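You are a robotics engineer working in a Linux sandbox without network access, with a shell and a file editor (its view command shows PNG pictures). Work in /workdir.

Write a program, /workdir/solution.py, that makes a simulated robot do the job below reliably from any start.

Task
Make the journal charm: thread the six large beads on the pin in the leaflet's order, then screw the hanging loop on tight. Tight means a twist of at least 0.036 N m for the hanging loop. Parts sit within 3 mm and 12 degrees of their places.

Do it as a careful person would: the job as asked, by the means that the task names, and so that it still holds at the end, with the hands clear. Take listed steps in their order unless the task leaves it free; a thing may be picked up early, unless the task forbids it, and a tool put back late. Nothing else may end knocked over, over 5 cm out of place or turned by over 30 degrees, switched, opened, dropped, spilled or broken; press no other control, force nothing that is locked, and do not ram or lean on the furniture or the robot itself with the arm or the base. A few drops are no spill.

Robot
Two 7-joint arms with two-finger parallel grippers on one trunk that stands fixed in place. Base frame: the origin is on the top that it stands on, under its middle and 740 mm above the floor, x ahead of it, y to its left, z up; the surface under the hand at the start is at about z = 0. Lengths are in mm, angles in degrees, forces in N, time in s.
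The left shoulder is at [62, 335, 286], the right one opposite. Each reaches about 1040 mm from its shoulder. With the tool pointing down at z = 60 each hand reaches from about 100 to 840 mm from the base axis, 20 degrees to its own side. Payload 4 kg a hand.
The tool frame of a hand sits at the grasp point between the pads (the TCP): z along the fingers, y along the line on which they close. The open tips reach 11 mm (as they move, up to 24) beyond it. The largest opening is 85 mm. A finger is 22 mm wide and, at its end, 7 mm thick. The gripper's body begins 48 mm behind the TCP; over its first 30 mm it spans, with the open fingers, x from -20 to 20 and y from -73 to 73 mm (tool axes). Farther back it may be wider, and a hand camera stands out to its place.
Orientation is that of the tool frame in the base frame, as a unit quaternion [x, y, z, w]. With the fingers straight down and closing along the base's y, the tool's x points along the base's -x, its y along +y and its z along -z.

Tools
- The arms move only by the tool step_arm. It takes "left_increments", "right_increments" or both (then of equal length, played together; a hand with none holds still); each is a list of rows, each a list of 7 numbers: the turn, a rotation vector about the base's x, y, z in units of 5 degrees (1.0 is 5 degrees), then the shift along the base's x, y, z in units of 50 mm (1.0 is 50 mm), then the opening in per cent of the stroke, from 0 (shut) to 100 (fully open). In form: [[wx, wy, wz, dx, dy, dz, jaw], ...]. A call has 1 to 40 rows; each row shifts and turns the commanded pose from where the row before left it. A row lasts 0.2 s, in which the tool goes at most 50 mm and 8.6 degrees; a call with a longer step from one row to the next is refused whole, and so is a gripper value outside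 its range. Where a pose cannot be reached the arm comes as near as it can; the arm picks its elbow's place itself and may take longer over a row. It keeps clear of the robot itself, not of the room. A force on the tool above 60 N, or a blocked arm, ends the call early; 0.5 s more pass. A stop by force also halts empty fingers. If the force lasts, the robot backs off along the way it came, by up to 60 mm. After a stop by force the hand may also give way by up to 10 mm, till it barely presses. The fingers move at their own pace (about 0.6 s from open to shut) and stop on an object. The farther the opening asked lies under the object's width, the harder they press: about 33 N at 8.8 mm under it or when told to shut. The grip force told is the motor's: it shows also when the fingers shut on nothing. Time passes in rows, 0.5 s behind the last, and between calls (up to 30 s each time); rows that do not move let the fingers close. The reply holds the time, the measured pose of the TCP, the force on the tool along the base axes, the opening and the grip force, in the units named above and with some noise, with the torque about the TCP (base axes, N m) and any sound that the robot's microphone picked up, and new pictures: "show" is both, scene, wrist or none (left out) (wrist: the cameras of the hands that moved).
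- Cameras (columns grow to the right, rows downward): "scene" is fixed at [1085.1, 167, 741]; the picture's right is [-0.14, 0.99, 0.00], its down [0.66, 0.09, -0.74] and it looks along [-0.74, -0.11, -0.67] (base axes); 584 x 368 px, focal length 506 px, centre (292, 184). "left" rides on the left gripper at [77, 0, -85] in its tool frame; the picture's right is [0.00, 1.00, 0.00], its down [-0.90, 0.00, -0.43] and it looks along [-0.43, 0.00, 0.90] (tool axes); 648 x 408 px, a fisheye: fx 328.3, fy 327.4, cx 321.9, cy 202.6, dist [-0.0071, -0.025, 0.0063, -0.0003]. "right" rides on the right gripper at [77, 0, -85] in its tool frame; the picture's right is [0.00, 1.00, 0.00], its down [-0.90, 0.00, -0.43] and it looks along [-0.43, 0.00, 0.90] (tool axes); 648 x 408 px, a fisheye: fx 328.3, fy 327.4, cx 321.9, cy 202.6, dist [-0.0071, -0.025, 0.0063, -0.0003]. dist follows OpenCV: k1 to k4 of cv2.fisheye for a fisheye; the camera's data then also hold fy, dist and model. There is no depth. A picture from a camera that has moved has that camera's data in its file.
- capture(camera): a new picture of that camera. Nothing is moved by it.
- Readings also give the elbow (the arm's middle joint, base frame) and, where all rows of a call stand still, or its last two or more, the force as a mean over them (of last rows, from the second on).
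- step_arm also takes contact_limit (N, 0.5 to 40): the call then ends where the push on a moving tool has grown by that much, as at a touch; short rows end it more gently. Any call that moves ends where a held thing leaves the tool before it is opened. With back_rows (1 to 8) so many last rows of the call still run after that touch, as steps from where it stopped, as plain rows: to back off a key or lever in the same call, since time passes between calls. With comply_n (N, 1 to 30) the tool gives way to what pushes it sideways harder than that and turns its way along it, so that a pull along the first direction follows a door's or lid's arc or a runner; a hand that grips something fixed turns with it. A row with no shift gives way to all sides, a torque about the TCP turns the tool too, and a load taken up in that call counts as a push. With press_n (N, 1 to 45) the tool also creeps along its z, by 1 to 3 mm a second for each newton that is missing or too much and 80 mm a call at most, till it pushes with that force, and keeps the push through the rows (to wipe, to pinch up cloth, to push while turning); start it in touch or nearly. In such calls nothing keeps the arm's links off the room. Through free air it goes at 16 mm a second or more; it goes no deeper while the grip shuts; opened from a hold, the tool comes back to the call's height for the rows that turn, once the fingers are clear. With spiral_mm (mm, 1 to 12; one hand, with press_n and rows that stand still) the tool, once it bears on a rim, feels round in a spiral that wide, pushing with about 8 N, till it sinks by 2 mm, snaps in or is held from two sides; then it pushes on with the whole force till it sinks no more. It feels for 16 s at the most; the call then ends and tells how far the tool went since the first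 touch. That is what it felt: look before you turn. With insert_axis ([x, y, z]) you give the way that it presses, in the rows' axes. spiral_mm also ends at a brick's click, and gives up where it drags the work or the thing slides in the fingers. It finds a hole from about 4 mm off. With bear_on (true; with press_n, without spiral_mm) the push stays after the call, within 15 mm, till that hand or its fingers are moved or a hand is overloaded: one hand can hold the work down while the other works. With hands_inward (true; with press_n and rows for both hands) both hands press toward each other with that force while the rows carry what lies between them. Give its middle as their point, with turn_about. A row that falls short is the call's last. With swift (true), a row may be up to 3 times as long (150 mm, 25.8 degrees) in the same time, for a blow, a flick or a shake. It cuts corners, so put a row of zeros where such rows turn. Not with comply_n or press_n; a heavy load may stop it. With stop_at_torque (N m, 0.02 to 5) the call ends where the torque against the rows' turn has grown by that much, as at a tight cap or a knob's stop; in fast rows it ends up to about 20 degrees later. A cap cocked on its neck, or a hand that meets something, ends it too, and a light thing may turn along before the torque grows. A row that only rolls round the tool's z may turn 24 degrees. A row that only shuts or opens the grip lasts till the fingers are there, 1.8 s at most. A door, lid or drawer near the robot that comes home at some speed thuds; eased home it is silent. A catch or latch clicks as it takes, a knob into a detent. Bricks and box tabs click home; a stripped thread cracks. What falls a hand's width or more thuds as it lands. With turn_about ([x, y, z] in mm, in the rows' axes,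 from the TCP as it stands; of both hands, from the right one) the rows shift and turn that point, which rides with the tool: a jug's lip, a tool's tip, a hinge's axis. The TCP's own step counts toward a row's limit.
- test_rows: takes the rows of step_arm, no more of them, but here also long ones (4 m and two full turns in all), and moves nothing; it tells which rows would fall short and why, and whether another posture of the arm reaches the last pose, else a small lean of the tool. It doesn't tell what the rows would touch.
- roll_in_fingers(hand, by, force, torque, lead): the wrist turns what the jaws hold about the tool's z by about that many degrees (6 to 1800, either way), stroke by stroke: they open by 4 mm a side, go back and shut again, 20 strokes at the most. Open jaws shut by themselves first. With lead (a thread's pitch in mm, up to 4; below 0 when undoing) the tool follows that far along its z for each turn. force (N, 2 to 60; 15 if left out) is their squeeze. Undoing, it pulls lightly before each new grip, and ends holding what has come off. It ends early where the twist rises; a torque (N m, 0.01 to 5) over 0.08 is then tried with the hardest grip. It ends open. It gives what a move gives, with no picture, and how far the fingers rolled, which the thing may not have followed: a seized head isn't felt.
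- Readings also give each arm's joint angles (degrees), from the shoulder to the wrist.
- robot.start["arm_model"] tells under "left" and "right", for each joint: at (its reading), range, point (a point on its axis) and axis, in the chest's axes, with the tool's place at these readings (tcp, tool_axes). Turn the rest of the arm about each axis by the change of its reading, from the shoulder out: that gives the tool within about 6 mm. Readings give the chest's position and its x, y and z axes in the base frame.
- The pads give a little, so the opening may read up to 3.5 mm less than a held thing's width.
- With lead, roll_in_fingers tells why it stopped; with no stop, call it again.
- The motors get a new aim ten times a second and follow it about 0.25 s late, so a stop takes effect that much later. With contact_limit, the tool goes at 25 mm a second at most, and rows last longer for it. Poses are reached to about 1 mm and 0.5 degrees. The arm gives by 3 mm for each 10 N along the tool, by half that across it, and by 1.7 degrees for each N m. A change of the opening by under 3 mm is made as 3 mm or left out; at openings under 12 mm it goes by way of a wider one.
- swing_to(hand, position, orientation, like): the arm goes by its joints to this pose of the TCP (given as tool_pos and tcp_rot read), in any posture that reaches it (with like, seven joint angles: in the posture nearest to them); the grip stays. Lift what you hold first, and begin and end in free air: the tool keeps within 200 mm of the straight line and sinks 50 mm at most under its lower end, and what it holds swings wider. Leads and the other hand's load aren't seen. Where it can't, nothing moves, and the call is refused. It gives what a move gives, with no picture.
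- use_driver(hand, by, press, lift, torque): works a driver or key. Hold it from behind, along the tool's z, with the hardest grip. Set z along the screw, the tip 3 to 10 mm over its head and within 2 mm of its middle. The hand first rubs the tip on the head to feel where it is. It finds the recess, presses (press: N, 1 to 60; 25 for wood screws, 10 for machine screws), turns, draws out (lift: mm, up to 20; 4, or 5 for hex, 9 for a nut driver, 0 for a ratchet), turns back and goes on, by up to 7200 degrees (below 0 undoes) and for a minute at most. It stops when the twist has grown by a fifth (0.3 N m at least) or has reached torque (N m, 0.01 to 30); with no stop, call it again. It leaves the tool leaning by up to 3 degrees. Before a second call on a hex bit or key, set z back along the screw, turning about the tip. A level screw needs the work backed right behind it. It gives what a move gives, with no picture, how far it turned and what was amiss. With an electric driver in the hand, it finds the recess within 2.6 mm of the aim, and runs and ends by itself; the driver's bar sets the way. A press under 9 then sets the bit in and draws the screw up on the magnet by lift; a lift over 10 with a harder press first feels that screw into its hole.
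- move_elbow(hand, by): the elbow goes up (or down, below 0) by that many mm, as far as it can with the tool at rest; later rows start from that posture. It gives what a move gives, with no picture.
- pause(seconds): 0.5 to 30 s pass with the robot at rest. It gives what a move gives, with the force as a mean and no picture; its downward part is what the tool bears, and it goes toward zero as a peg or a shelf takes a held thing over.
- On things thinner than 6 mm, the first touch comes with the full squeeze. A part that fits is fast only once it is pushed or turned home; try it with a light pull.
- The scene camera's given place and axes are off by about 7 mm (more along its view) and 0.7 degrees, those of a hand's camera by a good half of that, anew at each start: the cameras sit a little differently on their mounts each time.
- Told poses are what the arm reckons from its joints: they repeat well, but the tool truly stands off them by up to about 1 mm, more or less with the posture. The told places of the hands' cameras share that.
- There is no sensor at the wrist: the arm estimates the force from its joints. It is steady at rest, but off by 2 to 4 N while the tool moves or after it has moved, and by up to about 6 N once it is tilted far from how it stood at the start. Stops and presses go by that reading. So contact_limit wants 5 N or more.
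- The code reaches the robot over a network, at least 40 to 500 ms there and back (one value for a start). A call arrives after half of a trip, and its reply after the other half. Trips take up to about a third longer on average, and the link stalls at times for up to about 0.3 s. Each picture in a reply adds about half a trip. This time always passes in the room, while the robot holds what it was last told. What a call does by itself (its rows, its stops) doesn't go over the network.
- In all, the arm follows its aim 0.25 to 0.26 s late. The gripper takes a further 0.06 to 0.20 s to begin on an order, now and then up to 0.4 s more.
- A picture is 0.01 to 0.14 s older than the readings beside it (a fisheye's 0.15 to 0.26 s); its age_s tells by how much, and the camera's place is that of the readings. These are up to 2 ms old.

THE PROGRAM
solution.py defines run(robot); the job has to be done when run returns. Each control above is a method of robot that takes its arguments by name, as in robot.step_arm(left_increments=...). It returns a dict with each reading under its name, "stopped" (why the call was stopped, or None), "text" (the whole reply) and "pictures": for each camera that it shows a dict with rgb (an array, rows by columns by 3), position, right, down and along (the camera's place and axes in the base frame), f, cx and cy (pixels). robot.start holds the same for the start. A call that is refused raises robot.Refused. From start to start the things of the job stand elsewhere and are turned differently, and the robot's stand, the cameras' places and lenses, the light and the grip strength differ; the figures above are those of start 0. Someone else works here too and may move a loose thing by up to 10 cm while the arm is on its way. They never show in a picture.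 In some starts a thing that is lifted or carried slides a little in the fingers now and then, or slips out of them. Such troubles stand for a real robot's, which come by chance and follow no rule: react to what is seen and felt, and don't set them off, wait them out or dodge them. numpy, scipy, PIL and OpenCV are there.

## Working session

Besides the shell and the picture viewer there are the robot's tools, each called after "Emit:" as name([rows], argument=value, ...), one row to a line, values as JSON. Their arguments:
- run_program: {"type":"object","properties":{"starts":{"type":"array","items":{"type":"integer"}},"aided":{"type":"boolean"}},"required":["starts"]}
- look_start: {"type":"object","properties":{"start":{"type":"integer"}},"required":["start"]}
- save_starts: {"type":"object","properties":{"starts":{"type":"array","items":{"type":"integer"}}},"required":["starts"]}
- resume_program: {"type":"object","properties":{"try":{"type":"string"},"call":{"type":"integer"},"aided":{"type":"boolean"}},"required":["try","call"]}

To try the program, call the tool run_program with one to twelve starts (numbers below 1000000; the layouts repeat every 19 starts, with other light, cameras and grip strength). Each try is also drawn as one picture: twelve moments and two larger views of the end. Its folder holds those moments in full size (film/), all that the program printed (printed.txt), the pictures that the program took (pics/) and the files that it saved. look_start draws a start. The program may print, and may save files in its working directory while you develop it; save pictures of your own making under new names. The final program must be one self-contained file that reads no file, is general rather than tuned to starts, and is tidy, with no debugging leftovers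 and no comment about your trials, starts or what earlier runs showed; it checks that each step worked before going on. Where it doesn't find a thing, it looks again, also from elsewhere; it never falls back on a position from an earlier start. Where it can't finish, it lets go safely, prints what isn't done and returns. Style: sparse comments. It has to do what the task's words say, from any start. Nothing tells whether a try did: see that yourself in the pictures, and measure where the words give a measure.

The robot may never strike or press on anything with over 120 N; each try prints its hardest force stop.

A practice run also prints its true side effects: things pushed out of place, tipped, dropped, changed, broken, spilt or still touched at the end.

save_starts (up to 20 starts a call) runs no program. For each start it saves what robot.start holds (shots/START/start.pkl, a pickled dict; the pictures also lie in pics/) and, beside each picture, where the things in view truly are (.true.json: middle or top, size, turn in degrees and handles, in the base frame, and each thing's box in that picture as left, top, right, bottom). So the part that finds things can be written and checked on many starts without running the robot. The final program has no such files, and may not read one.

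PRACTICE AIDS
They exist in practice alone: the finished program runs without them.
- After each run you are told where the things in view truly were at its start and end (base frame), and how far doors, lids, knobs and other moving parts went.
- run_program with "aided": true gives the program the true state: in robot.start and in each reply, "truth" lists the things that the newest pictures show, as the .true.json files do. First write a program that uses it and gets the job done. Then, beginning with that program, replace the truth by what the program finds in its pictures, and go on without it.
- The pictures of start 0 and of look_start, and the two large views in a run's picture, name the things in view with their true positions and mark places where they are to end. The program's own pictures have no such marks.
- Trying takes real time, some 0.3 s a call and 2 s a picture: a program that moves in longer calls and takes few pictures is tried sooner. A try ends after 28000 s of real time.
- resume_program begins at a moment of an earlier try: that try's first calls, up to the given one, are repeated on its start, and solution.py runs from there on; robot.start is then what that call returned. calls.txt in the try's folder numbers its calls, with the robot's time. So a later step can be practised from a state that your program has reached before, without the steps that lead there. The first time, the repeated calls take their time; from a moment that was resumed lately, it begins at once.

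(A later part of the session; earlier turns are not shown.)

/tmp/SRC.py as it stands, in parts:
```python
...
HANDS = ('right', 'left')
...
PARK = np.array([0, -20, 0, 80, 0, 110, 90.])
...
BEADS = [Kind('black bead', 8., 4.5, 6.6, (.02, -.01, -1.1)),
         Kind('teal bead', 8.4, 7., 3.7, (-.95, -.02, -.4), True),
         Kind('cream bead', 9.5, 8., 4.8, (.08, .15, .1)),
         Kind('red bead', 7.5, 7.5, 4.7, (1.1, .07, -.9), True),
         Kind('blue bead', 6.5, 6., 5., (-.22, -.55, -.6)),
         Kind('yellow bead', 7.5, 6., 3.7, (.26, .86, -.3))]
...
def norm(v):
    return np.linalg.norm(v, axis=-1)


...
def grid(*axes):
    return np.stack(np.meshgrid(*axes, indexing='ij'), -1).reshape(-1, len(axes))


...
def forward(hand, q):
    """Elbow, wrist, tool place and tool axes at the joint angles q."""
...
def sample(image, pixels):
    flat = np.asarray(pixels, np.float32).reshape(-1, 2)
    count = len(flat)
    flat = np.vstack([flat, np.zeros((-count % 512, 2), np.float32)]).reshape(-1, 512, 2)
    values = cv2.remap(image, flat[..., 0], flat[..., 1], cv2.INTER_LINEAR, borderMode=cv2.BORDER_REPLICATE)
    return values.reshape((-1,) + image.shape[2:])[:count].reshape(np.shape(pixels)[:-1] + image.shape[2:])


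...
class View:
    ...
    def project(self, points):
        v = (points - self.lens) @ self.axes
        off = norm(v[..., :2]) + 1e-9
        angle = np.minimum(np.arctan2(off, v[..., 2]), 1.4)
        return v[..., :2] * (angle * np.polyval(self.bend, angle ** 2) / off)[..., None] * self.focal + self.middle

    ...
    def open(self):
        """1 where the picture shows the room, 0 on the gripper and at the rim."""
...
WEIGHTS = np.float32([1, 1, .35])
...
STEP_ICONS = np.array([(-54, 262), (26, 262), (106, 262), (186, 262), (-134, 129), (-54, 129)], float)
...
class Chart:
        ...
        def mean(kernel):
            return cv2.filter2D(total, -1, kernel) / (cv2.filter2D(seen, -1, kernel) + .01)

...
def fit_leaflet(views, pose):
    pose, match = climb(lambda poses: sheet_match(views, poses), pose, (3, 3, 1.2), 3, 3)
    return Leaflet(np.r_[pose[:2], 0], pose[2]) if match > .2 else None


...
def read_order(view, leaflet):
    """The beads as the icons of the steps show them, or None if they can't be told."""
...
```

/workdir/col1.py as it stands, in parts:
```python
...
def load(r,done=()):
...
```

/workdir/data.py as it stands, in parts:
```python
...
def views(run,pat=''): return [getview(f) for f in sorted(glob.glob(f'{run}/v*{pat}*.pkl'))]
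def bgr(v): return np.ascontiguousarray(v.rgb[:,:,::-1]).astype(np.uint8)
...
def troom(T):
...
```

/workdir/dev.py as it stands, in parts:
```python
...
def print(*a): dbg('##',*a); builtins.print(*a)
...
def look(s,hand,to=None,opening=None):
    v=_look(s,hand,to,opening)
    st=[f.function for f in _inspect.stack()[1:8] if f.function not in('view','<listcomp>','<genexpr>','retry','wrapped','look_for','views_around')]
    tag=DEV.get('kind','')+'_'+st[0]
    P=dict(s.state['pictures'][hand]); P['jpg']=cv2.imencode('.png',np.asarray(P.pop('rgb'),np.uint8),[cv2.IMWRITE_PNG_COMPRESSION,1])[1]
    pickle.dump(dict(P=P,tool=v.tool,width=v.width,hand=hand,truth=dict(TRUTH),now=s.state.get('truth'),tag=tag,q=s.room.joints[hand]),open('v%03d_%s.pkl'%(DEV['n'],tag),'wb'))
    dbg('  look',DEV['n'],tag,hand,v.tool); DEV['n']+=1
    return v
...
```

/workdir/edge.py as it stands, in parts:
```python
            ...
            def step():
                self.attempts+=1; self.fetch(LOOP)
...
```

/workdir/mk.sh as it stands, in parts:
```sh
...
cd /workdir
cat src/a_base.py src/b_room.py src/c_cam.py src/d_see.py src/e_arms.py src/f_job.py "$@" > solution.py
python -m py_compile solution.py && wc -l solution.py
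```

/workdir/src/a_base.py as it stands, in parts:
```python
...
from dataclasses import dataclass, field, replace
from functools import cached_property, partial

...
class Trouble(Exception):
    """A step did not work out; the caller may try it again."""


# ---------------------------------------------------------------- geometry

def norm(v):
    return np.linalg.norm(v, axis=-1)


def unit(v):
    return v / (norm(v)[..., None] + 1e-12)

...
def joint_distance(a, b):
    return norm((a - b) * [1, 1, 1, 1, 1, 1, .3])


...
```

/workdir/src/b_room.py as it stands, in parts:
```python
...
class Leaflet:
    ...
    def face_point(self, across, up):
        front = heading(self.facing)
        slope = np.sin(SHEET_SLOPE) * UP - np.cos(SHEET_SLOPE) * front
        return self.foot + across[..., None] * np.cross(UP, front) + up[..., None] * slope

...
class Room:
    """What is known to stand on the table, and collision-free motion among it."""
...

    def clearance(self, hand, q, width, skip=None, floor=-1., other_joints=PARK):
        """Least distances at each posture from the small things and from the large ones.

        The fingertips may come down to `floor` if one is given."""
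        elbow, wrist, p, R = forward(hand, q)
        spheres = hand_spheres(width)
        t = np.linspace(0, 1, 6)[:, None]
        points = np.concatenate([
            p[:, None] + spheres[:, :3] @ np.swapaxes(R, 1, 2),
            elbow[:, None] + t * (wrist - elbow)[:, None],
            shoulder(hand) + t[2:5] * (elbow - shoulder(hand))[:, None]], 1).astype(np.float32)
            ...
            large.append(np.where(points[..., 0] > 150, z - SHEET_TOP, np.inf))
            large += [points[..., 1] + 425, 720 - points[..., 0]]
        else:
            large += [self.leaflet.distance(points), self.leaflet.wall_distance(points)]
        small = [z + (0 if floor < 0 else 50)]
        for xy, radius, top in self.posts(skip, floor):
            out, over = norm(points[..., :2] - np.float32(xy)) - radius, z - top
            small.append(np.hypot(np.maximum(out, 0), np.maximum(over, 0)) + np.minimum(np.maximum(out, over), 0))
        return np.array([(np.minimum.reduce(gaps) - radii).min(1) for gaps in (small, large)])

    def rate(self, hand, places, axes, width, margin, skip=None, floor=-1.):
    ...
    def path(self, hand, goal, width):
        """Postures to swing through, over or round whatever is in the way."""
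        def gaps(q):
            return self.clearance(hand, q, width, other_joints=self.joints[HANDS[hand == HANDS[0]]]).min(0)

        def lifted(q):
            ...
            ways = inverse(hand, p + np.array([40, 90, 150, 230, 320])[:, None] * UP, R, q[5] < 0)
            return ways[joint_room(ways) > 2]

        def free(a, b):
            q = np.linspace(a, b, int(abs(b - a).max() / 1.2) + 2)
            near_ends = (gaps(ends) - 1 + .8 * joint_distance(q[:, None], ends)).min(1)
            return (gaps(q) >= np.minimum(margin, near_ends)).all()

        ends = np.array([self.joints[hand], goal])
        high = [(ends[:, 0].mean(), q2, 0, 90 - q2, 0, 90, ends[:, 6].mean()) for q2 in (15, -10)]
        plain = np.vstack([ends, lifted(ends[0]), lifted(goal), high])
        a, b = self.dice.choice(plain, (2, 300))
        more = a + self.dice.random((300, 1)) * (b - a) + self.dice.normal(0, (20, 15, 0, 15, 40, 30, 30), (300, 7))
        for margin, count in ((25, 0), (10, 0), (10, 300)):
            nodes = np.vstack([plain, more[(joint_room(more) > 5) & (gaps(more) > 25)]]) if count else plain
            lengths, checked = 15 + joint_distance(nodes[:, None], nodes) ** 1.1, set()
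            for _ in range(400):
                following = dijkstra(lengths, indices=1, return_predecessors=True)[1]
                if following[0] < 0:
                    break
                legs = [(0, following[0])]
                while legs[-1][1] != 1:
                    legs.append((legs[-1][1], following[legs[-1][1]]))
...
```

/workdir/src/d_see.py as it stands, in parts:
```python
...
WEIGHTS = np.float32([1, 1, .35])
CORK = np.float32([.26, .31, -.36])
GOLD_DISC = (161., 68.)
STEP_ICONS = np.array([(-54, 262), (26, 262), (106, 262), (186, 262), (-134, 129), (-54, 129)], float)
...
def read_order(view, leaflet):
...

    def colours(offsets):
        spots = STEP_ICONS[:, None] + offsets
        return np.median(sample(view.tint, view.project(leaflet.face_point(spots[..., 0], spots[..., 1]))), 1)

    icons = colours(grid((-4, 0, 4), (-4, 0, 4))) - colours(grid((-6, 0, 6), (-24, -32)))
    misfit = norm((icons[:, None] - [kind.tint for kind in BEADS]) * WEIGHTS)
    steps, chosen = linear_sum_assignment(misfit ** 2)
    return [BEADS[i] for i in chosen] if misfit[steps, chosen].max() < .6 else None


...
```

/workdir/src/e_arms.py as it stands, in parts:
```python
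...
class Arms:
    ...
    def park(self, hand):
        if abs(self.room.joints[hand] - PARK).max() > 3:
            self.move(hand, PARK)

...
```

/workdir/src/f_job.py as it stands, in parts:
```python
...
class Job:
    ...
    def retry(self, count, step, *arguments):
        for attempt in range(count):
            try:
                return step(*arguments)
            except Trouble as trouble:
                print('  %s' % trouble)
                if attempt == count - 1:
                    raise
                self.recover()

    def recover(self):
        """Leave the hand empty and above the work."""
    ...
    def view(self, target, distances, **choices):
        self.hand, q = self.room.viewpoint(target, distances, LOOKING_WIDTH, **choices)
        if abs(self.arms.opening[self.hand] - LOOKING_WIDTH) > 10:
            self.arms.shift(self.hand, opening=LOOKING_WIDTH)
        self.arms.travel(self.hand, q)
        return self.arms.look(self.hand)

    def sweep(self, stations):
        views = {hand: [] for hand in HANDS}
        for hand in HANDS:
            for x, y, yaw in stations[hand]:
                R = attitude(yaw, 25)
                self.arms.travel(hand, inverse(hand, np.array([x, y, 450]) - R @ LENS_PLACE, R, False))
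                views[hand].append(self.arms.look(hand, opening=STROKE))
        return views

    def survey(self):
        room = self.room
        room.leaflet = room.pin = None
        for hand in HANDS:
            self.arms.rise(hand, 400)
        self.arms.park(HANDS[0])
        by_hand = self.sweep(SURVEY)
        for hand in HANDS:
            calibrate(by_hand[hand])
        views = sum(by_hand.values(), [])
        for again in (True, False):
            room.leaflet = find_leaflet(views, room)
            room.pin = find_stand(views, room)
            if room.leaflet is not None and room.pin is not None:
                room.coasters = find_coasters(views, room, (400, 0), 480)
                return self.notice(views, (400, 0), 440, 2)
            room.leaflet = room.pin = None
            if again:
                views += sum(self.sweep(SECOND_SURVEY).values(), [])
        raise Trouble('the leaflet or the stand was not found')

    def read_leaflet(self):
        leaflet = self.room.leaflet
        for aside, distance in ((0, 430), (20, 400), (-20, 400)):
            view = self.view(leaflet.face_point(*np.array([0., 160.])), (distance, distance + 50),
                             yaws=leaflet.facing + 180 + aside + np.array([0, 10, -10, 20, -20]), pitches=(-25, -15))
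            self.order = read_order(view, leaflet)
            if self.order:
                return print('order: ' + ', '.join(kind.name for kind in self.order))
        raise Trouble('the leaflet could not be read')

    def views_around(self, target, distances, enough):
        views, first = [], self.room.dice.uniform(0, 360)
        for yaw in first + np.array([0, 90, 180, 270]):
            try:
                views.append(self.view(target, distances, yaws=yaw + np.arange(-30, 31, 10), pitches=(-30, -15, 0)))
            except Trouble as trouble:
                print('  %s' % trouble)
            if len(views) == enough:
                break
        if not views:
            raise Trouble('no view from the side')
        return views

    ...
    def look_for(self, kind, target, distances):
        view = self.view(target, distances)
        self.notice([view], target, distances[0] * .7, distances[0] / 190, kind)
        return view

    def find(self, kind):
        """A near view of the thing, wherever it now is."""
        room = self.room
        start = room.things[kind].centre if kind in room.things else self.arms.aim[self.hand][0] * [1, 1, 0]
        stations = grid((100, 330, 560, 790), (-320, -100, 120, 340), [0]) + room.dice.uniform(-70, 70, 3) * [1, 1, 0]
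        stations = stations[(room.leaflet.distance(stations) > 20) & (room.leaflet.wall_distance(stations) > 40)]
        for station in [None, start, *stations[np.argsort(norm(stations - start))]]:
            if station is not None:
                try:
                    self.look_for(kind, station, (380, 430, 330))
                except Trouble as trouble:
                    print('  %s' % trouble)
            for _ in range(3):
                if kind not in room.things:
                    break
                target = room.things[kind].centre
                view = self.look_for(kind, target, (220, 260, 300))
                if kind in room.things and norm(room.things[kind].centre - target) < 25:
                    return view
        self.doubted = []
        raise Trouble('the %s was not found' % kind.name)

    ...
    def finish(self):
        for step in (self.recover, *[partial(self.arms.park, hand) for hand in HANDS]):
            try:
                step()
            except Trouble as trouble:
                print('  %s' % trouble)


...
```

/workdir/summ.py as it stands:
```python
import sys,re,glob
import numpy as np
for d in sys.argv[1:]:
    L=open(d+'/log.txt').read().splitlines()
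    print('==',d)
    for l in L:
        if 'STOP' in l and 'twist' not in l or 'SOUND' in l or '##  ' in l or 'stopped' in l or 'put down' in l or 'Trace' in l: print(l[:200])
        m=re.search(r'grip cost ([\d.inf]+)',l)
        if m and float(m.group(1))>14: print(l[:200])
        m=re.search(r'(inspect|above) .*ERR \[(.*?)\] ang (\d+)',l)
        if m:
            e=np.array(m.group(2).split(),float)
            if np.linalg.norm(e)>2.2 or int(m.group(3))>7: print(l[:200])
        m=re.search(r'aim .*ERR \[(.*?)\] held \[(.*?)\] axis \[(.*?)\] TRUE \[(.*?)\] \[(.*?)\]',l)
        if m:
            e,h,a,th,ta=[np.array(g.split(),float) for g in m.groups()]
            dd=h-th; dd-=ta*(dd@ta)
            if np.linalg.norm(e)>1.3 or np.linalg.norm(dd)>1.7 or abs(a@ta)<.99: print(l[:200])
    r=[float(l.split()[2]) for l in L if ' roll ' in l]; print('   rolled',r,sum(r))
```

```bash
cd /workdir && cut -c1-330 runs/023_start116/log.txt; echo; head -30 runs/023_start111/log.txt | cut -c1-200; head -32 runs/023_start111/calls.txt | tr '\n' ';'; python summ.py runs/023_start1* | grep -v " aim \| rolled\|inspect\|above" | cut -c1-160
```

```text
  17.0   look 0 _sweep right [ 334.1 -110.   340.3]
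  30.6   look 1 _sweep right [296.1 -59.8 340.5]
  34.3   look 2 _sweep right [545.9 -20.  340.2]
  47.8   look 3 _sweep left [333.6 169.8 340.4]
  61.2   look 4 _sweep left [296.2 150.5 340.3]
  65.2   look 5 _sweep left [545.9 130.  340.6]
  65.2 survey Leaflet(foot=array([ 599.35, -216.02,    0.  ]), facing=np.float64(77.0)) [502.  46.] [array([664., -20.]), array([326.,  84.])] clutter [array([368.,  70.,  12.]), array([632.,  18.,  12.])]
  65.2     black bead [282.  -88.    4.5] ERR [ 3.   1.  -0.5] ang 0 true axis [0. 0. 1.]
  65.2     teal bead [270.  70.  13.] ERR [-1. -1.  0.] ang 0 true axis [0. 0. 1.]
  65.2     cream bead [570. 126.   8.] ERR [1. 3. 0.] ang 0 true axis [0. 0. 1.]
  65.2     red bead [554.  -54.    7.5] ERR [ 2.   2.  -0.5] ang 0 true axis [ 0.  0. -1.]
  65.2     blue bead [516. 162.   6.] ERR [0. 2. 0.] ang 0 true axis [0. 0. 1.]
  65.2     yellow bead [524. -14.   6.] ERR [3. 3. 0.] ang 0 true axis [0. 0. 1.]
  65.2     hanging loop [582. 180.   6.] ERR [0.56 1.08 0.  ] ang 90 true axis [0.83 0.56 0.  ]
  65.2 ##   no place to look from
  65.2 ##   no place to look from
  65.2 ## stopped: no place to look from. Not done: thread the black bead, thread the teal bead, thread the cream bead, thread the red bead, thread the blue bead, thread the yellow bead, screw the hanging loop on tight
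  77.9 ## robot time 78 cpu 5

   7.9 ##   it found no way there; nothing moved
  20.9   look 0 _sweep right [ 333.7 -109.6  340.3]
  34.2   look 1 _sweep right [296.3 -60.2 340.7]
  37.6   look 2 _sweep right [546.1 -19.9 340.7]
  50.4   look 3 _sweep left [333.3 170.2 340.6]
  63.5   look 4 _sweep left [296.5 149.8 340. ]
  66.9   look 5 _sweep left [546.1 130.1 340.6]
  66.9 survey Leaflet(foot=array([541.92,  22.13,   0.  ]), facing=np.float64(183.4)) [256.   2.] [array([ 254., -164.]), array([254., 164.])] clutter [array([ 280., -130.,   12.]), array([222., 124.,
  66.9     black bead [  94.  -148.     4.5] ERR [-1.  -1.  -0.5] ang 0 true axis [0. 0. 1.]
  66.9     teal bead [198.   2.   7.] ERR [-3.  0. -1.] ang 46 true axis [-0.17 -0.7   0.69]
  66.9     cream bead [158.  16.   8.] ERR [-2.  0.  0.] ang 0 true axis [0. 0. 1.]
  66.9     red bead [350.  -12.    7.5] ERR [ 0.   0.  -0.5] ang 0 true axis [0. 0. 1.]
  66.9     blue bead [290. -50.   6.] ERR [0. 1. 0.] ang 0 true axis [0. 0. 1.]
  66.9     yellow bead [178. -36.   6.] ERR [-2. -1.  0.] ang 0 true axis [0. 0. 1.]
  66.9     hanging loop [452.  48.   6.] ERR [2.19 1.33 0.  ] ang 90 true axis [-0.87 -0.48  0.  ]
  82.1   look 6 _read_leaflet left [455.9  45.2 433. ]
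  82.1 ## order: black bead, teal bead, cream bead, red bead, blue bead, yellow bead
  85.8   look 7 _locate_pin left [256.8   1.5 203.1]
  92.5   look 8 _locate_pin left [231.6 -12.6 199.8]
  96.8   look 9 _locate_pin left [255.3   3.1 203.7]
  96.8   find_pin [254.9  -0.1] 1.34
  96.8 pin [254.9  -0.1] ERR [-0.1 -0.1]
  96.8 === mount black bead
 100.0   look 10 black_find left [ 100.9 -123.   133.7]
 100.0   axis (array([0., 0., 1.]), np.float64(0.6776406168937683)) 1
 100.0   centre [  95.08 -147.96    4.5 ] 0.65 2.83
 100.0 inspect [  95.08 -147.96    4.5 ] [0. 0. 1.] 0.0 ERR [ 0.08 -0.96 -0.5 ] ang 0 true axis [0. 0. 1.]
 100.0 grip cost 1.4 left [ 0.   -0.   20.96] [ 0.  0. -1.] pitch 0 tilt 0 30.0 False
 106.4   look 11 black_measure_from_above left [  95.5 -147.6   70.6]
 106.4   centre [  95.61 -147.51    4.5 ] 0.60 2.96
1 1.2 s step_arm;2 2.3 s step_arm;3 4.7 s swing_to;4 6.4 s swing_to;5 7.9 s swing_to;6 9.9 s swing_to;7 13.0 s swing_to;8 16.2 s swing_to;9 20.0 s swing_to;10 20.9 s step_arm;11 33.2 s swing_to;12 34.2 s step_arm;13 36.6 s swing_to;14 37.6 s step_arm;15 45.3 s swing_to;16 49.5 s swing_to;17 50.4 s step_arm;18 62.5 s swing_to;19 63.5 s step_arm;20 66.0 s swing_to;21 66.9 s step_arm;22 71.7 s step_arm;23 81.2 s swing_to;24 82.1 s step_arm;25 84.8 s swing_to;26 85.8 s step_arm;27 91.5 s swing_to;28 92.5 s step_arm;29 95.8 s swing_to;30 96.8 s step_arm;31 99.0 s swing_to;32 100.0 s step_arm;== runs/023_start105
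 339.5 grip cost 20.9 right [-6.  -0.  19.5] [1. 0. 0.] pitch 0 tilt 90 26.0 False
== runs/023_start106
 325.0 grip cost 22.2 left [ 7.49 -0.   20.79] [ 0.87  0.   -0.5 ] pitch -30 tilt 60 26.0 False
== runs/023_start107
 177.4 ##   the teal bead has moved
 206.2   STOP stopped in row 22 (right hand): the force on the tool changed by as much as was asked; the commanded pose now lies on the row's line, as far
 372.0 grip cost 33.2 left [ 6.   0.  19.5] [ 1. -0.  0.] pitch 0 tilt 90 26.0 False
 402.8 put down [299.8  99.7  86.2]
== runs/023_start108
 321.8 grip cost 15.4 right [-6.   0.  19.5] [ 1. -0.  0.] pitch 0 tilt 90 26.0 False
 366.4   STOP stopped in row 10 (right hand): the force on the tool changed by as much as was asked; the commanded pose now lies on the row's line, as far
== runs/023_start109
 116.7 ##   the black bead has moved
 148.9   STOP stopped in row 11 (left hand): the force on the tool changed by as much as was asked; the commanded pose now lies on the row's line, as far 
 153.7   STOP stopped in row 10 (left hand): the force on the tool changed by as much as was asked; the commanded pose now lies on the row's line, as far 
 380.8 grip cost 19.2 right [ 7.08 -0.   20.36] [-0.26  0.   -0.97] pitch -15 tilt -15 29.0 False
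 428.6 grip cost 35.1 right [ 6.  -0.  19.5] [-1.  0.  0.] pitch 0 tilt -90 26.0 False
 454.4 put down [349.7  24.2  85.9]
== runs/023_start110
== runs/023_start111
   7.9 ##   it found no way there; nothing moved
 181.3 grip cost 40.4 left [ 3.   -0.   22.84] [ 0.71  0.   -0.7 ] pitch 0 tilt 45 30.8 False
 213.1 put down [374.9  49.7  85.7]
== runs/023_start112
== runs/023_start113
== runs/023_start114
== runs/023_start115
== runs/023_start116
  65.2 ##   no place to look from
  65.2 ##   no place to look from
  65.2 ## stopped: no place to look from. Not done: thread the black bead, thread the teal bead, thread the cream bead, thread the red bead, thread the blue bea
```

```bash
cd /workdir && cat mont.py | head -20; python - <<'E'
from data import *
vs=views('runs/023_start116')
cv2.imwrite('tmp_a.png',np.vstack([np.hstack([bgr(v) for v in vs[i:i+2]]) for i in (0,2,4)]))
print(len(vs))
E
```

```text
import sys,cv2,numpy as np
def mont(ims,out,cols=2,scale=1):
    ims=[cv2.imread(i) if isinstance(i,str) else i for i in ims]
    H=max(i.shape[0] for i in ims);W=max(i.shape[1] for i in ims)
    ims=[cv2.copyMakeBorder(i,0,H-i.shape[0],0,W-i.shape[1],cv2.BORDER_CONSTANT) for i in ims]
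    while len(ims)%cols: ims.append(ims[0]*0)
    m=np.vstack([np.hstack(ims[i:i+cols]) for i in range(0,len(ims),cols)])
    if scale!=1: m=cv2.resize(m,None,fx=scale,fy=scale,interpolation=cv2.INTER_CUBIC if scale>1 else cv2.INTER_AREA)
    cv2.imwrite(out,m)
if __name__=='__main__':
    mont(sys.argv[4:],sys.argv[1],int(sys.argv[2]),float(sys.argv[3]))
6
```

Emit:
save_starts(starts=[111,116,2,21])

```text
shots/111: start.pkl, pics/000_scene.true.json, pics/000_right.true.json, pics/000_left.true.json
shots/116: start.pkl, pics/000_scene.true.json, pics/000_right.true.json, pics/000_left.true.json
shots/2: start.pkl, pics/000_scene.true.json, pics/000_right.true.json, pics/000_left.true.json
shots/21: start.pkl, pics/000_scene.true.json, pics/000_right.true.json, pics/000_left.true.json
```

```bash
cd /workdir && for d in runs/01[1-5]_start2 runs/014_start21 runs/023_start116; do grep -h "survey Leaflet" $d/log.txt | cut -c1-150; done; grep -h "survey Leaflet" runs/01[45]_*/log.txt runs/019*/log.txt runs/023*/log.txt | sed 's/.*foot=array(\[\([^]]*\)\]), facing=np.float64(\([^)]*\))) \(\[[^]]*\]\).*/\1 | \2 | \3/' | sort -t'|' -k2 -n; ls runs/023_start111; cat trand.py
```

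```text
  71.7 survey Leaflet(foot=array([ 594.87, -216.5 ,    0.  ]), facing=np.float64(77.7)) [500.  46.] [array([660., -18.]), array([326.,  84.])] clutter
  65.2 survey Leaflet(foot=array([ 599.35, -216.02,    0.  ]), facing=np.float64(77.0)) [502.  46.] [array([664., -20.]), array([326.,  84.])] clutter
 599.35, -216.02,    0.   | 77.0 | [502.  46.]
 594.87, -216.5 ,    0.   | 77.7 | [500.  46.]
 558.13, -214.79,    0.   | 82.0 | [500.  48.]
 558.38, -218.79,    0.   | 82.3 | [502.  48.]
 527.2 , -176.58,    0.   | 84.0 | [500.  46.]
 512.08, -230.63,    0.   | 85.1 | [498.  46.]
 474.27, -200.21,    0.   | 86.8 | [500.  46.]
 475.02, -197.96,    0.   | 87.1 | [502.  44.]
 616.52, -208.96,    0.   | 87.7 | [504.  48.]
 615.5 , -208.83,    0.   | 87.89999999999999 | [502.  46.]
 460.79, -242.73,    0.   | 90.19999999999999 | [502.  46.]
 508.54, -106.73,    0.   | 90.5 | [400.  46.]
 564.29, -170.23,    0.   | 90.5 | [452.  94.]
 436.54, -131.98,    0.   | 90.8 | [498.  44.]
 507.04, -109.73,    0.   | 91.1 | [400.  48.]
 564.29, -169.73,    0.   | 91.1 | [450.  94.]
 528.74, -216.98,    0.   | 97.1 | [500.  46.]
 446.76, -198.35,    0.   | 98.2 | [498.  46.]
 448.26, -199.85,    0.   | 98.2 | [500.  46.]
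 525.74, -213.98,    0.   | 98.3 | [500.  48.]
 604.49, -150.07,    0.   | 102.2 | [500.  42.]
 604.24, -146.32,    0.   | 103.4 | [500.  46.]
421.58,  30.7 ,   0.   | 175.2 | [208. 150.]
536.63,  79.33,   0.   | 175.7 | [256. -50.]
538.63,  79.33,   0.   | 175.7 | [254. -50.]
421.58,  30.45,   0.   | 175.79999999999998 | [208. 150.]
446.83, 116.75,   0.   | 180.29999999999998 | [256.   2.]
447.33, 116.25,   0.   | 180.3 | [256.   2.]
539.92,  21.38,   0.   | 183.4 | [258.   0.]
541.92,  22.13,   0.   | 183.4 | [256.   2.]
439.17, 139.88,   0.   | 184.0 | [256.  50.]
439.92, 137.88,   0.   | 184.0 | [258.  50.]
499.42, -22.47,   0.   | 185.7 | [206. 100.]
501.42, -22.97,   0.   | 185.70000000000002 | [208. 102.]
calls.txt
cam.pk
film
film.png
log.txt
pics
printed.txt
solution.py
v000__sweep.pkl
v001__sweep.pkl
v002__sweep.pkl
v003__sweep.pkl
v004__sweep.pkl
v005__sweep.pkl
v006__read_leaflet.pkl
v007__locate_pin.pkl
v008__locate_pin.pkl
v009__locate_pin.pkl
v010_black_find.pkl
v011_black_measure_from_above.pkl
v012_black_pick.pkl
v013_black_take_aim.pkl
v014_black_take_aim.pkl
v015_black_take_aim.pkl
v016_black_on_pin.pkl
v017_teal_find.pkl
v018_teal_inspect.pkl
v019_teal_inspect.pkl
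v020_teal_inspect.pkl
v021_teal_inspect.pkl
v022_teal_measure_from_above.pkl
v023_teal_pick.pkl
v024_teal_find.pkl
v025_teal_inspect.pkl
v026_teal_inspect.pkl
v027_teal_inspect.pkl
v028_teal_inspect.pkl
v029_teal_measure_from_above.pkl
v030_teal_pick.pkl
v031_teal_take_aim.pkl
v032_teal_take_aim.pkl
v033_teal_take_aim.pkl
v034_teal_on_pin.pkl
v035_cream_find.pkl
v036_cream_measure_from_above.pkl
v037_cream_pick.pkl
v038_cream_take_aim.pkl
v039_cream_take_aim.pkl
v040_cream_take_aim.pkl
v041_cream_on_pin.pkl
v042_red_find.pkl
v043_red_measure_from_above.pkl
v044_red_pick.pkl
v045_red_take_aim.pkl
v046_red_take_aim.pkl
v047_red_take_aim.pkl
v048_red_on_pin.pkl
v049_blue_find.pkl
v050_blue_measure_from_above.pkl
v051_blue_pick.pkl
v052_blue_take_aim.pkl
v053_blue_take_aim.pkl
v054_blue_take_aim.pkl
v055_blue_on_pin.pkl
v056_yellow_find.pkl
v057_yellow_measure_from_above.pkl
v058_yellow_pick.pkl
v059_yellow_take_aim.pkl
v060_yellow_take_aim.pkl
v061_yellow_take_aim.pkl
v062_yellow_on_pin.pkl
v063_hanging_find.pkl
v064_hanging_measure_from_above.pkl
v065_hanging_pick.pkl
v066_hanging_take_aim.pkl
v067_hanging_take_aim.pkl
v068_hanging_take_aim.pkl
v069_hanging_on_pin.pkl
v070_hanging_on_pin.pkl
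from data import *
rooms=[troom(views(RUNS[i],'survey')[-1].truth) for i in range(19)]
if len(sys.argv)<2:
  for i,r in enumerate(rooms):
    P=np.array([t.centre for t in r.things.values()])
    print(i,r.pin,r.leaflet.foot[:2],round(r.leaflet.facing),'pin dist %.0f-%.0f'%(norm(P[:,:2]-r.pin).min(),norm(P[:,:2]-r.pin).max()),'leaf %.0f'%r.leaflet.distance(P).min(),'pair %.0f'%np.sort(norm(P[:,None]-P),1)[:,1].min(),'base %.0f'%norm(P[:,:2]).min(),'pin-leaf %.0f'%r.leaflet.distance(np.r_[r.pin,0]))
  sys.exit()
rng=np.random.default_rng(int(sys.argv[1])); bad=0; T=[]; N=int(sys.argv[2]); moved=0
for n in range(N):
    i=rng.integers(19); r=copy.deepcopy(rooms[i]); kind=LOOP if rng.random()<.6 else BEADS[rng.integers(6)]
    idx=6 if kind is LOOP else BEADS.index(kind); r.stack=BEADS[:idx]
    r.things={k:t for k,t in rooms[i].things.items() if k not in r.stack and k is not kind}
    while True:
        c=np.r_[r.pin+rng.uniform(-310,310,2),0]
        if 56<norm(c[:2]-r.pin)<310 and r.leaflet.distance(c)>65 and norm(c)>120 and c[0]>0 and min(norm(c[:2]-shoulder(h)[:2]) for h in HANDS)>90 and r.leaflet.wall_distance(c)>120 and all(norm(c[:2]-p[:2])>34 for p in r.clutter+[t.centre for t in r.things.values()]) and all(abs(norm(c[:2]-p)-COASTER_RADIUS)>5 for p in r.coasters): break
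    u=rng.random(); tilt=90 if (kind is LOOP and u<.9) or u<.2 else 46 if kind is not LOOP and u<.3 else 0
    ax=np.cos(np.radians(tilt))*UP+np.sin(np.radians(tilt))*heading(rng.uniform(0,360)); c[2]=r.floor_at(c)
    th=r.things[kind]=Thing(kind,resting(kind,c,ax),ax,c[2]); step='view'
    try:
        h,q=r.viewpoint(th.centre,(220,260,300),34); r.path(h,q,34); r.joints={k:PARK for k in HANDS}; r.joints[h]=q
        for rnd in range(2):
            step='grip'; g=r.grips(th); thread=True
            if g.cost>30 and rnd==0:
                g2=r.grips(th,thread=False)
                if g2.cost+15<g.cost: g=g2; thread=False
            if g.hand is None: raise Trouble('no grip')
            h=g.hand; r.joints[HANDS[h==HANDS[0]]]=PARK; step='approach'
            q=inverse(h,g.place+45*UP,g.axes,g.flipped); r.path(h,q,g.width); r.joints[h]=inverse(h,g.place+70*UP,g.axes,g.flipped); del r.things[kind]
            if thread: break
            moved+=1; step='rest'; t0=time.time(); q=r.resting_place(th,g); T.append(time.time()-t0); r.path(h,q,12); r.joints[h]=q; _,_,p,R=forward(h,q)
            th=r.things[kind]=Thing(kind,p-60*UP+R@g.held,R@g.axis*(1 if kind is LOOP or (R@g.axis)[2]>=0 else -1),0.)
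        step='thread'; Q,C=r.threading_poses(h,kind,g.held,upright_pitch(g.axis)); ok=False
        for j in np.argsort(C)[:min(4,np.isfinite(C).sum())]:
            try: r.path(h,Q[j],12); ok=True; break
            except Trouble: pass
        if not ok: raise Trouble('no way')
        if g.cost>30: print('costly',i,kind.name,th.centre,th.axis,round(g.cost,1),rnd,round(upright_pitch(g.axis)))
    except Trouble as e:
        bad+=1; print('FAIL',i,kind.name,th.centre,th.axis,step,e,'edge %.0f pin %.0f leaf %.0f'%(min([norm(th.centre[:2]-p)-COASTER_RADIUS for p in r.coasters],key=abs),norm(th.centre[:2]-r.pin),r.leaflet.distance(th.centre)))
print(bad,'of',N,'moved',moved,np.array(T))grep: runs/011_start2/log.txt: No such file or directory
```

```bash
cd /workdir && cat > t_a.py <<'E'
from data import *
s=pickle.load(open('shots/111/start.pkl','rb'))
r=Room()
J={}
for h in HANDS:
    q=np.array(s[h+'_joint angles']); p=np.array(s[h+'_tool_pos']); R=Rotation.from_quat(s[h+'_tcp_rot']).as_matrix()
    print(h,q,p,s[h+'_tcp_rot']); J[h]=q
r.joints=J
for q in r.path('right',PARK,85): print(q,forward('right',q)[2])
E
python t_a.py; cat > t_b.py <<'E'
from data import *
from collections import Counter
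C=Counter()
for run in sorted(glob.glob('runs/023_start*')+glob.glob('runs/01[45]_start*')):
    vs=views(run,'sweep')
    T={}
    for v in vs: T.update(v.truth)
    room=troom(T); out=[]
    for v in vs:
        o=read_order(v,room.leaflet); out.append('-' if o is None else 'Y' if o==BEADS else 'WRONG')
    print(run,round(room.leaflet.facing),out); C.update(out)
print(C)
E
python t_b.py
```

```text
right [121.7 -30.6  74.9  99.3  29.5  89.5 130.6] [ 379.1 -260.5  341.8] [0.0, 1.0, 0.0, 0.0]
left [ 24.9  11.3 -16.1  87.6   3.1  81.6 138.8] [364.8  91.3 343.9] [0.0, 1.0, 0.0, 0.0]
[ 91.28  -7.8   37.45  87.15  14.75  89.75 120.45] [ 318.93 -130.66  451.16]
[ 60.85  15.     0.    75.     0.    90.   110.3 ] [266.15  39.61 382.76]
[ 30.43  -2.5    0.    77.5    0.   100.   100.15] [ 329.22 -171.89  479.22]
[  0. -20.   0.  80.   0. 110.  90.] [ 242.01 -330.    533.57]
runs/014_start20 87 ['-', '-', 'Y', '-', '-', '-']
runs/014_start21 78 ['-', '-', '-', '-', '-', '-']
runs/014_start22 -270 ['-', 'Y', '-', '-', '-', '-']
runs/014_start23 85 ['-', '-', '-', '-', '-', '-']
runs/014_start24 -174 ['-', '-', 'Y', '-', '-', '-']
runs/014_start25 -184 ['-', '-', 'Y', '-', '-', 'Y']
runs/014_start26 -261 ['-', 'Y', '-', '-', '-', '-']
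runs/014_start27 -180 ['-', '-', '-', '-', '-', '-']
runs/014_start28 84 ['-', 'WRONG', '-', '-', '-', '-']
runs/015_start29 87 ['-', '-', '-', '-', '-', '-']
runs/015_start30 82 ['-', '-', '-', '-', '-', '-']
runs/015_start31 -185 ['-', '-', '-', '-', '-', 'Y', '-', '-', 'WRONG', '-', '-', '-']
runs/015_start32 -269 ['-', '-', '-', '-', '-', '-']
runs/015_start33 -176 ['-', '-', 'Y', '-', '-', '-']
runs/015_start34 -257 ['-', '-', 'Y', '-', '-', '-']
runs/015_start35 -177 ['-', '-', 'Y', '-', '-', 'Y']
runs/015_start36 -263 ['-', 'WRONG', '-', '-', '-', '-']
runs/015_start37 -269 ['-', '-', '-', '-', '-', 'Y']
runs/023_start105 87 ['-', 'Y', '-', '-', '-', '-']
runs/023_start106 82 ['-', '-', '-', '-', '-', '-']
runs/023_start107 -185 ['-', '-', '-', '-', '-', '-']
runs/023_start108 -269 ['-', '-', '-', '-', '-', '-']
runs/023_start109 -176 ['-', '-', 'Y', '-', '-', '-']
runs/023_start110 -257 ['-', '-', 'Y', '-', '-', '-']
runs/023_start111 -177 ['-', '-', 'Y', '-', '-', 'Y']
runs/023_start112 -263 ['-', 'WRONG', '-', '-', '-', '-']
runs/023_start113 -269 ['-', '-', '-', '-', '-', 'Y']
runs/023_start114 -270 ['-', 'Y', '-', '-', '-', '-']
runs/023_start115 87 ['-', '-', 'Y', '-', '-', '-']
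runs/023_start116 78 ['-', '-', '-', '-', '-', '-']
Counter({'-': 162, 'Y': 20, 'WRONG': 4})
```

```bash
cd /workdir && python - <<'E'
import pickle
for n in (2,21,116):
    s=pickle.load(open(f'shots/{n}/start.pkl','rb')); print(n,s['left_tool_pos'],s['right_tool_pos'],s['left_joint angles'],s['right_joint angles'])
E
ls shots | tr '\n' ' '; cat > t_b.py <<'E'
from data import *
def mis(view,leaflet):
    leaflet = fit_leaflet([view], np.r_[leaflet.foot[:2], leaflet.facing])
    if leaflet is None: return None
    def colours(offsets,im=view.tint):
        spots = STEP_ICONS[:, None] + offsets
        return np.median(sample(im, view.project(leaflet.face_point(spots[..., 0], spots[..., 1]))), 1)
    icons = colours(grid((-4, 0, 4), (-4, 0, 4))) - colours(grid((-6, 0, 6), (-24, -32)))
    misfit = norm((icons[:, None] - [kind.tint for kind in BEADS]) * WEIGHTS)
    steps, chosen = linear_sum_assignment(misfit ** 2)
    return chosen,misfit[steps,chosen],colours(grid((-4, 0, 4), (-4, 0, 4)),view.open),icons
I=[]
for run in sorted(glob.glob('runs/023_start*')+glob.glob('runs/01[459]_start*')):
    vs=views(run,'sweep')+views(run,'read_leaf')
    T={}
    for v in vs: T.update(v.truth)
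    room=troom(T)
    for v in vs:
        m=mis(v,room.leaflet)
        if m is None: continue
        if 'read' in v.tag: I.append(m[3])
        if 'read' in v.tag or (m[1].max()<.6 and list(m[0])!=list(range(6))) or m[2].min()>.9: print(run[5:],v.tag[:6],m[0],m[1],m[2].min())
I=np.array(I); print(I.mean(0),I.std(0))
E
python t_b.py | awk '{print}' | cut -c1-120
```

```text
2 [478.0, 258.3, 294.2] [451.5, -86.7, 299.3] [-18.6, 21.5, -40.3, 87.9, 14.1, 75.9, 156.8] [12.1, 24.5, -30.4, 80.3, 12.3, 78.5, 137.4]
21 [401.9, 223.2, 281.6] [363.5, -97.7, 339.5] [-34.3, 20.3, -68.2, 100.5, 19.7, 72.6, 141.3] [21.6, 10.9, -19.3, 89.1, 3.6, 80.7, 138.9]
116 [547.6, 330.7, 287.4] [449.0, -99.1, 309.5] [-36.0, 44.1, -75.0, 75.7, 42.3, 90.1, 146.6] [10.2, 23.1, -30.9, 80.4, 11.8, 79.7, 138.8]
0 1 10 11 111 116 12 13 14 15 16 17 18 2 21 3 4 5 6 7 8 9 014_start20 _sweep [0 1 2 3 4 5] [0.13 0.29 0.14 0.42 0.2  0.16] 1.0
014_start20 _read_ [0 1 2 3 4 5] [0.14 0.25 0.18 0.41 0.19 0.15] 1.0
014_start21 _read_ [0 1 2 3 4 5] [0.15 0.26 0.17 0.43 0.19 0.16] 1.0
014_start22 _sweep [0 1 2 3 4 5] [0.12 0.25 0.16 0.43 0.17 0.15] 1.0
014_start22 _read_ [0 1 2 3 4 5] [0.12 0.29 0.17 0.36 0.21 0.16] 1.0
014_start23 _read_ [0 1 2 3 4 5] [0.13 0.24 0.18 0.41 0.19 0.16] 1.0
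014_start24 _sweep [0 1 2 3 4 5] [0.14 0.25 0.16 0.35 0.19 0.13] 1.0
014_start24 _sweep [0 1 2 3 4 5] [0.14 0.38 0.15 1.01 0.2  0.19] 1.0
014_start24 _read_ [0 1 2 3 4 5] [0.15 0.24 0.13 0.32 0.2  0.15] 1.0
014_start25 _sweep [0 1 2 3 4 5] [0.13 0.32 0.21 0.44 0.19 0.15] 1.0
014_start25 _sweep [0 1 2 3 4 5] [0.17 0.26 0.14 0.35 0.18 0.15] 1.0
014_start25 _read_ [0 1 2 3 4 5] [0.15 0.26 0.14 0.35 0.2  0.18] 1.0
014_start26 _sweep [0 1 2 3 4 5] [0.14 0.22 0.14 0.33 0.19 0.14] 1.0
014_start26 _read_ [0 1 2 3 4 5] [0.13 0.21 0.13 0.32 0.19 0.13] 1.0
014_start27 _sweep [0 1 2 3 4 5] [0.05 0.57 0.19 0.6  0.48 0.69] 1.0
014_start27 _read_ [0 1 2 3 4 5] [0.14 0.23 0.14 0.32 0.19 0.16] 1.0
014_start28 _sweep [2 1 0 3 4 5] [0.18 0.43 0.29 0.41 0.55 0.21] 0.0
014_start28 _read_ [0 1 2 3 4 5] [0.14 0.27 0.18 0.36 0.2  0.16] 1.0
015_start29 _read_ [0 1 2 3 4 5] [0.13 0.23 0.16 0.36 0.18 0.15] 1.0
015_start30 _read_ [0 1 2 3 4 5] [0.15 0.23 0.16 0.38 0.2  0.15] 1.0
015_start31 _sweep [0 1 3 4 2 5] [0.13 0.42 1.13 0.62 0.33 0.72] 1.0
015_start31 _sweep [0 1 2 3 4 5] [0.14 0.26 0.13 0.45 0.24 0.59] 1.0
015_start31 _sweep [2 1 0 3 4 5] [0.18 0.36 0.3  0.43 0.2  0.21] 0.0
015_start31 _read_ [0 1 2 3 4 5] [0.14 0.23 0.18 0.4  0.2  0.15] 1.0
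015_start32 _read_ [0 1 2 3 4 5] [0.11 0.29 0.19 0.43 0.18 0.14] 1.0
015_start33 _sweep [0 1 2 3 4 5] [0.08 0.54 0.22 0.45 0.33 0.38] 1.0
015_start33 _read_ [0 1 2 3 4 5] [0.15 0.25 0.15 0.36 0.19 0.16] 1.0
015_start34 _sweep [0 1 2 3 4 5] [0.12 0.19 0.14 0.39 0.16 0.11] 1.0
015_start34 _read_ [0 1 2 3 4 5] [0.1  0.17 0.13 0.33 0.12 0.1 ] 1.0
015_start35 _sweep [0 1 2 3 4 5] [0.14 0.36 0.22 0.55 0.19 0.18] 1.0
015_start35 _sweep [0 1 2 3 4 5] [0.18 0.26 0.16 0.47 0.19 0.14] 1.0
015_start35 _read_ [0 1 2 3 4 5] [0.15 0.26 0.14 0.36 0.18 0.16] 1.0
015_start36 _sweep [2 1 0 3 4 5] [0.17 0.27 0.33 0.31 0.47 0.14] 0.0
015_start36 _read_ [0 1 2 3 4 5] [0.14 0.2  0.15 0.34 0.19 0.13] 1.0
015_start37 _read_ [0 1 2 3 4 5] [0.13 0.23 0.16 0.36 0.18 0.15] 1.0
019_start100 _sweep [0 1 2 3 4 5] [0.15 0.27 0.18 0.35 0.18 0.14] 1.0
019_start100 _sweep [0 1 2 3 4 5] [0.14 0.27 0.16 0.57 0.19 0.15] 1.0
019_start100 _read_ [0 1 2 3 4 5] [0.14 0.24 0.13 0.29 0.2  0.16] 1.0
019_start101 _sweep [0 1 2 3 4 5] [0.14 0.36 0.25 0.49 0.16 0.14] 1.0
019_start101 _sweep [0 1 2 3 4 5] [0.17 0.26 0.15 0.46 0.19 0.14] 1.0
019_start101 _read_ [0 1 2 3 4 5] [0.16 0.23 0.11 0.28 0.2  0.13] 1.0
019_start102 _read_ [0 1 2 3 4 5] [0.14 0.21 0.14 0.31 0.19 0.14] 1.0
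019_start103 _sweep [0 1 2 3 4 5] [0.06 0.48 0.21 0.41 0.28 0.36] 1.0
019_start103 _sweep [0 1 2 3 4 5] [0.13 0.31 0.18 0.72 0.26 0.29] 1.0
019_start103 _read_ [0 1 2 3 4 5] [0.16 0.23 0.14 0.32 0.19 0.16] 1.0
023_start105 _read_ [0 1 2 3 4 5] [0.14 0.24 0.15 0.33 0.19 0.15] 1.0
023_start106 _read_ [0 1 2 3 4 5] [0.13 0.23 0.16 0.34 0.19 0.13] 1.0
023_start107 _sweep [0 1 5 3 4 2] [0.12 0.27 0.73 0.55 0.37 0.12] 1.0
023_start107 _read_ [0 1 2 3 4 5] [0.15 0.23 0.14 0.28 0.2  0.15] 1.0
023_start108 _read_ [0 1 2 3 4 5] [0.14 0.24 0.18 0.38 0.19 0.17] 1.0
023_start109 _sweep [0 1 2 3 4 5] [0.1  0.52 0.22 0.44 0.41 0.49] 1.0
023_start109 _read_ [0 1 2 3 4 5] [0.15 0.23 0.12 0.29 0.2  0.16] 1.0
023_start110 _sweep [0 1 2 3 4 5] [0.14 0.22 0.13 0.34 0.19 0.15] 1.0
023_start110 _read_ [0 1 2 3 4 5] [0.13 0.21 0.14 0.35 0.18 0.14] 1.0
023_start111 _sweep [0 1 2 3 4 5] [0.14 0.29 0.2  0.41 0.19 0.15] 1.0
023_start111 _sweep [0 1 2 3 4 5] [0.19 0.24 0.15 0.4  0.2  0.14] 1.0
023_start111 _read_ [0 1 2 3 4 5] [0.14 0.24 0.13 0.32 0.19 0.15] 1.0
023_start112 _sweep [2 1 0 3 4 5] [0.17 0.42 0.3  0.37 0.48 0.2 ] 0.0
023_start112 _read_ [0 1 2 3 4 5] [0.12 0.25 0.17 0.4  0.19 0.14] 1.0
023_start113 _read_ [0 1 2 3 4 5] [0.12 0.25 0.16 0.4  0.18 0.15] 1.0
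023_start114 _read_ [0 1 2 3 4 5] [0.13 0.24 0.16 0.32 0.19 0.14] 1.0
023_start115 _sweep [0 1 2 3 4 5] [0.14 0.23 0.13 0.33 0.19 0.15] 1.0
023_start115 _read_ [0 1 2 3 4 5] [0.13 0.23 0.16 0.37 0.2  0.15] 1.0
[[-0.02 -0.04 -1.46]
 [-0.81 -0.06 -0.94]
 [ 0.06  0.18 -0.32]
 [ 0.78 -0.03 -1.17]
 [-0.2  -0.6  -1.11]
 [ 0.27  0.87 -0.71]] [[0.03 0.02 0.05]
 [0.03 0.01 0.05]
 [0.   0.01 0.06]
 [0.04 0.02 0.03]
 [0.03 0.02 0.04]
 [0.01 0.02 0.05]]
```

```bash
cd /workdir && cp -r src src_v2 && python - <<'E'
def sub(p,a,b):
    s=open(p).read(); assert s.count(a)==1,(p,a,s.count(a)); open(p,'w').write(s.replace(a,b))
p='src/d_see.py'
sub(p,"""    def colours(offsets):
        spots = STEP_ICONS[:, None] + offsets
        return np.median(sample(view.tint, view.project(leaflet.face_point(spots[..., 0], spots[..., 1]))), 1)

    icons = colours(grid((-4, 0, 4), (-4, 0, 4))) - colours(grid((-6, 0, 6), (-24, -32)))
    misfit = norm((icons[:, None] - [kind.tint for kind in BEADS]) * WEIGHTS)
    steps, chosen = linear_sum_assignment(misfit ** 2)
    return [BEADS[i] for i in chosen] if misfit[steps, chosen].max() < .6 else None
""","""    def at_icons(image, offsets):
        spots = STEP_ICONS[:, None] + offsets
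        return np.median(sample(image, view.project(leaflet.face_point(spots[..., 0], spots[..., 1]))), 1)

    on_icon, on_paper = grid((-4, 0, 4), (-4, 0, 4)), grid((-6, 0, 6), (-24, -32))
    icons = at_icons(view.tint, on_icon) - at_icons(view.tint, on_paper) + PAPER
    misfit = norm((icons[:, None] - PRINT_DEPTH * np.array([kind.tint for kind in BEADS])) * WEIGHTS)
    steps, chosen = linear_sum_assignment(misfit ** 2)
    if at_icons(view.open, on_icon).min() < .9 or misfit[steps, chosen].max() > .4:
        return None
    return [BEADS[i] for i in chosen]
""")
sub(p,"CORK = np.float32([.26, .31, -.36])\n","CORK, PAPER = np.float32([.26, .31, -.36]), np.float32([0, 0, .45])\nPRINT_DEPTH = (.8, 1, 1)    # printed colours against the real ones\n")

p='src/b_room.py'
sub(p,'''    def clearance(self, hand, q, width, skip=None, floor=-1., other_joints=PARK):
        """Least distances at each posture from the small things and from the large ones.
''','''    def gaps(self, hand, q, width, skip=None, floor=-1., other_joints=PARK):
        """Distances by obstacle and posture: one table for the small things and one for the large ones.
''')
sub(p,'''        return np.array([(np.minimum.reduce(gaps) - radii).min(1) for gaps in (small, large)])
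''','''        return [np.array([(gap - radii).min(1) for gap in gaps]) for gaps in (small, large)]

    def clearance(self, *arguments):
        return np.array([table.min(0) for table in self.gaps(*arguments)])
''')
sub(p,"""            return self.clearance(hand, q, width, other_joints=self.joints[HANDS[hand == HANDS[0]]]).min(0)
""","""            return np.vstack(self.gaps(hand, q, width, other_joints=self.joints[HANDS[hand == HANDS[0]]]))
""")
sub(p,"""            near_ends = (gaps(ends) - 1 + .8 * joint_distance(q[:, None], ends)).min(1)
""","""            near_ends = (end_gaps[:, None] - 1 + .8 * joint_distance(q[:, None], ends)).min(2)
""")
sub(p,"""        ends = np.array([self.joints[hand], goal])
""","""        ends = np.array([self.joints[hand], goal])
        end_gaps = gaps(ends)
""")
sub(p,"(gaps(more) > 25)]])","(gaps(more).min(0) > 25)]])")

p='src/f_job.py'
sub(p,"""        leaflet = self.room.leaflet
        for aside, distance in ((0, 430), (20, 400), (-20, 400)):
            view = self.view(leaflet.face_point(*np.array([0., 160.])), (distance, distance + 50),
                             yaws=leaflet.facing + 180 + aside + np.array([0, 10, -10, 20, -20]), pitches=(-25, -15))
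            self.order = read_order(view, leaflet)
""","""        leaflet = self.room.leaflet
        for aside in (0, 30, -30):
            view = attempt(self.view, leaflet.face_point(*np.array([0., 160.])), (420, 470, 370, 320),
                           yaws=leaflet.facing + 180 + aside + np.arange(-20, 21, 10), pitches=(-25, -15, -5))
            self.order = view and read_order(view, leaflet)
""")
sub(p,"""            try:
                views.append(self.view(target, distances, yaws=yaw + np.arange(-30, 31, 10), pitches=(-30, -15, 0)))
            except Trouble as trouble:
                print('  %s' % trouble)
            if len(views) == enough:
""","""            view = attempt(self.view, target, distances, yaws=yaw + np.arange(-30, 31, 10), pitches=(-30, -15, 0))
            views += [view] if view else []
            if len(views) == enough:
""")
sub(p,"""                try:
                    self.look_for(kind, station, (380, 430, 330))
                except Trouble as trouble:
                    print('  %s' % trouble)
""","""                attempt(self.look_for, kind, station, (380, 430, 330))
""")
sub(p,"""        for step in (self.recover, *[partial(self.arms.park, hand) for hand in HANDS]):
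            try:
                step()
            except Trouble as trouble:
                print('  %s' % trouble)
""","""        attempt(self.recover)
        for hand in HANDS:
            attempt(self.arms.park, hand)
""")
sub(p,"""        for attempt in range(count):
            try:
                return step(*arguments)
            except Trouble as trouble:
                print('  %s' % trouble)
                if attempt == count - 1:
                    raise
                self.recover()
""","""        for _ in range(count - 1):
            try:
                return step(*arguments)
            except Trouble as trouble:
                print('  %s' % trouble)
                self.recover()
        return step(*arguments)
""")
sub(p,"""        self.arms.park(HANDS[0])
        by_hand""","""        for hand in HANDS:
            attempt(self.arms.park, hand)
        by_hand""")
p='src/a_base.py'
sub(p,"from functools import cached_property, partial","from functools import cached_property")
sub(p,'''    """A step did not work out; the caller may try it again."""
''','''    """A step did not work out; the caller may try it again."""


def attempt(step, *arguments, **options):
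    """The step's result, or None if it did not work out."""
    try:
        return step(*arguments, **options)
    except Trouble as trouble:
        print('  %s' % trouble)
        return None
''')
E
sed -i "s/not in('view',/not in('view','attempt',/" dev.py; sed -i 's/_inspect.stack()\[1:8\]/_inspect.stack()[1:10]/' dev.py
cat > t_b.py <<'E'
from data import *
from collections import Counter
C=Counter()
for run in sorted(glob.glob('runs/023_start*')+glob.glob('runs/01[459]_start*')):
    vs=views(run,'sweep')+views(run,'read_leaf')
    T={}
    for v in vs: T.update(v.truth)
    room=troom(T)
    for v in vs:
        o=read_order(v,room.leaflet); C[v.tag,'-' if o is None else 'Y' if o==BEADS else 'WRONG']+=1
print(C)
E
python t_b.py
```

```text
Counter({('_sweep', '-'): 191, ('_read_leaflet', 'Y'): 33, ('_sweep', 'Y'): 19})
```

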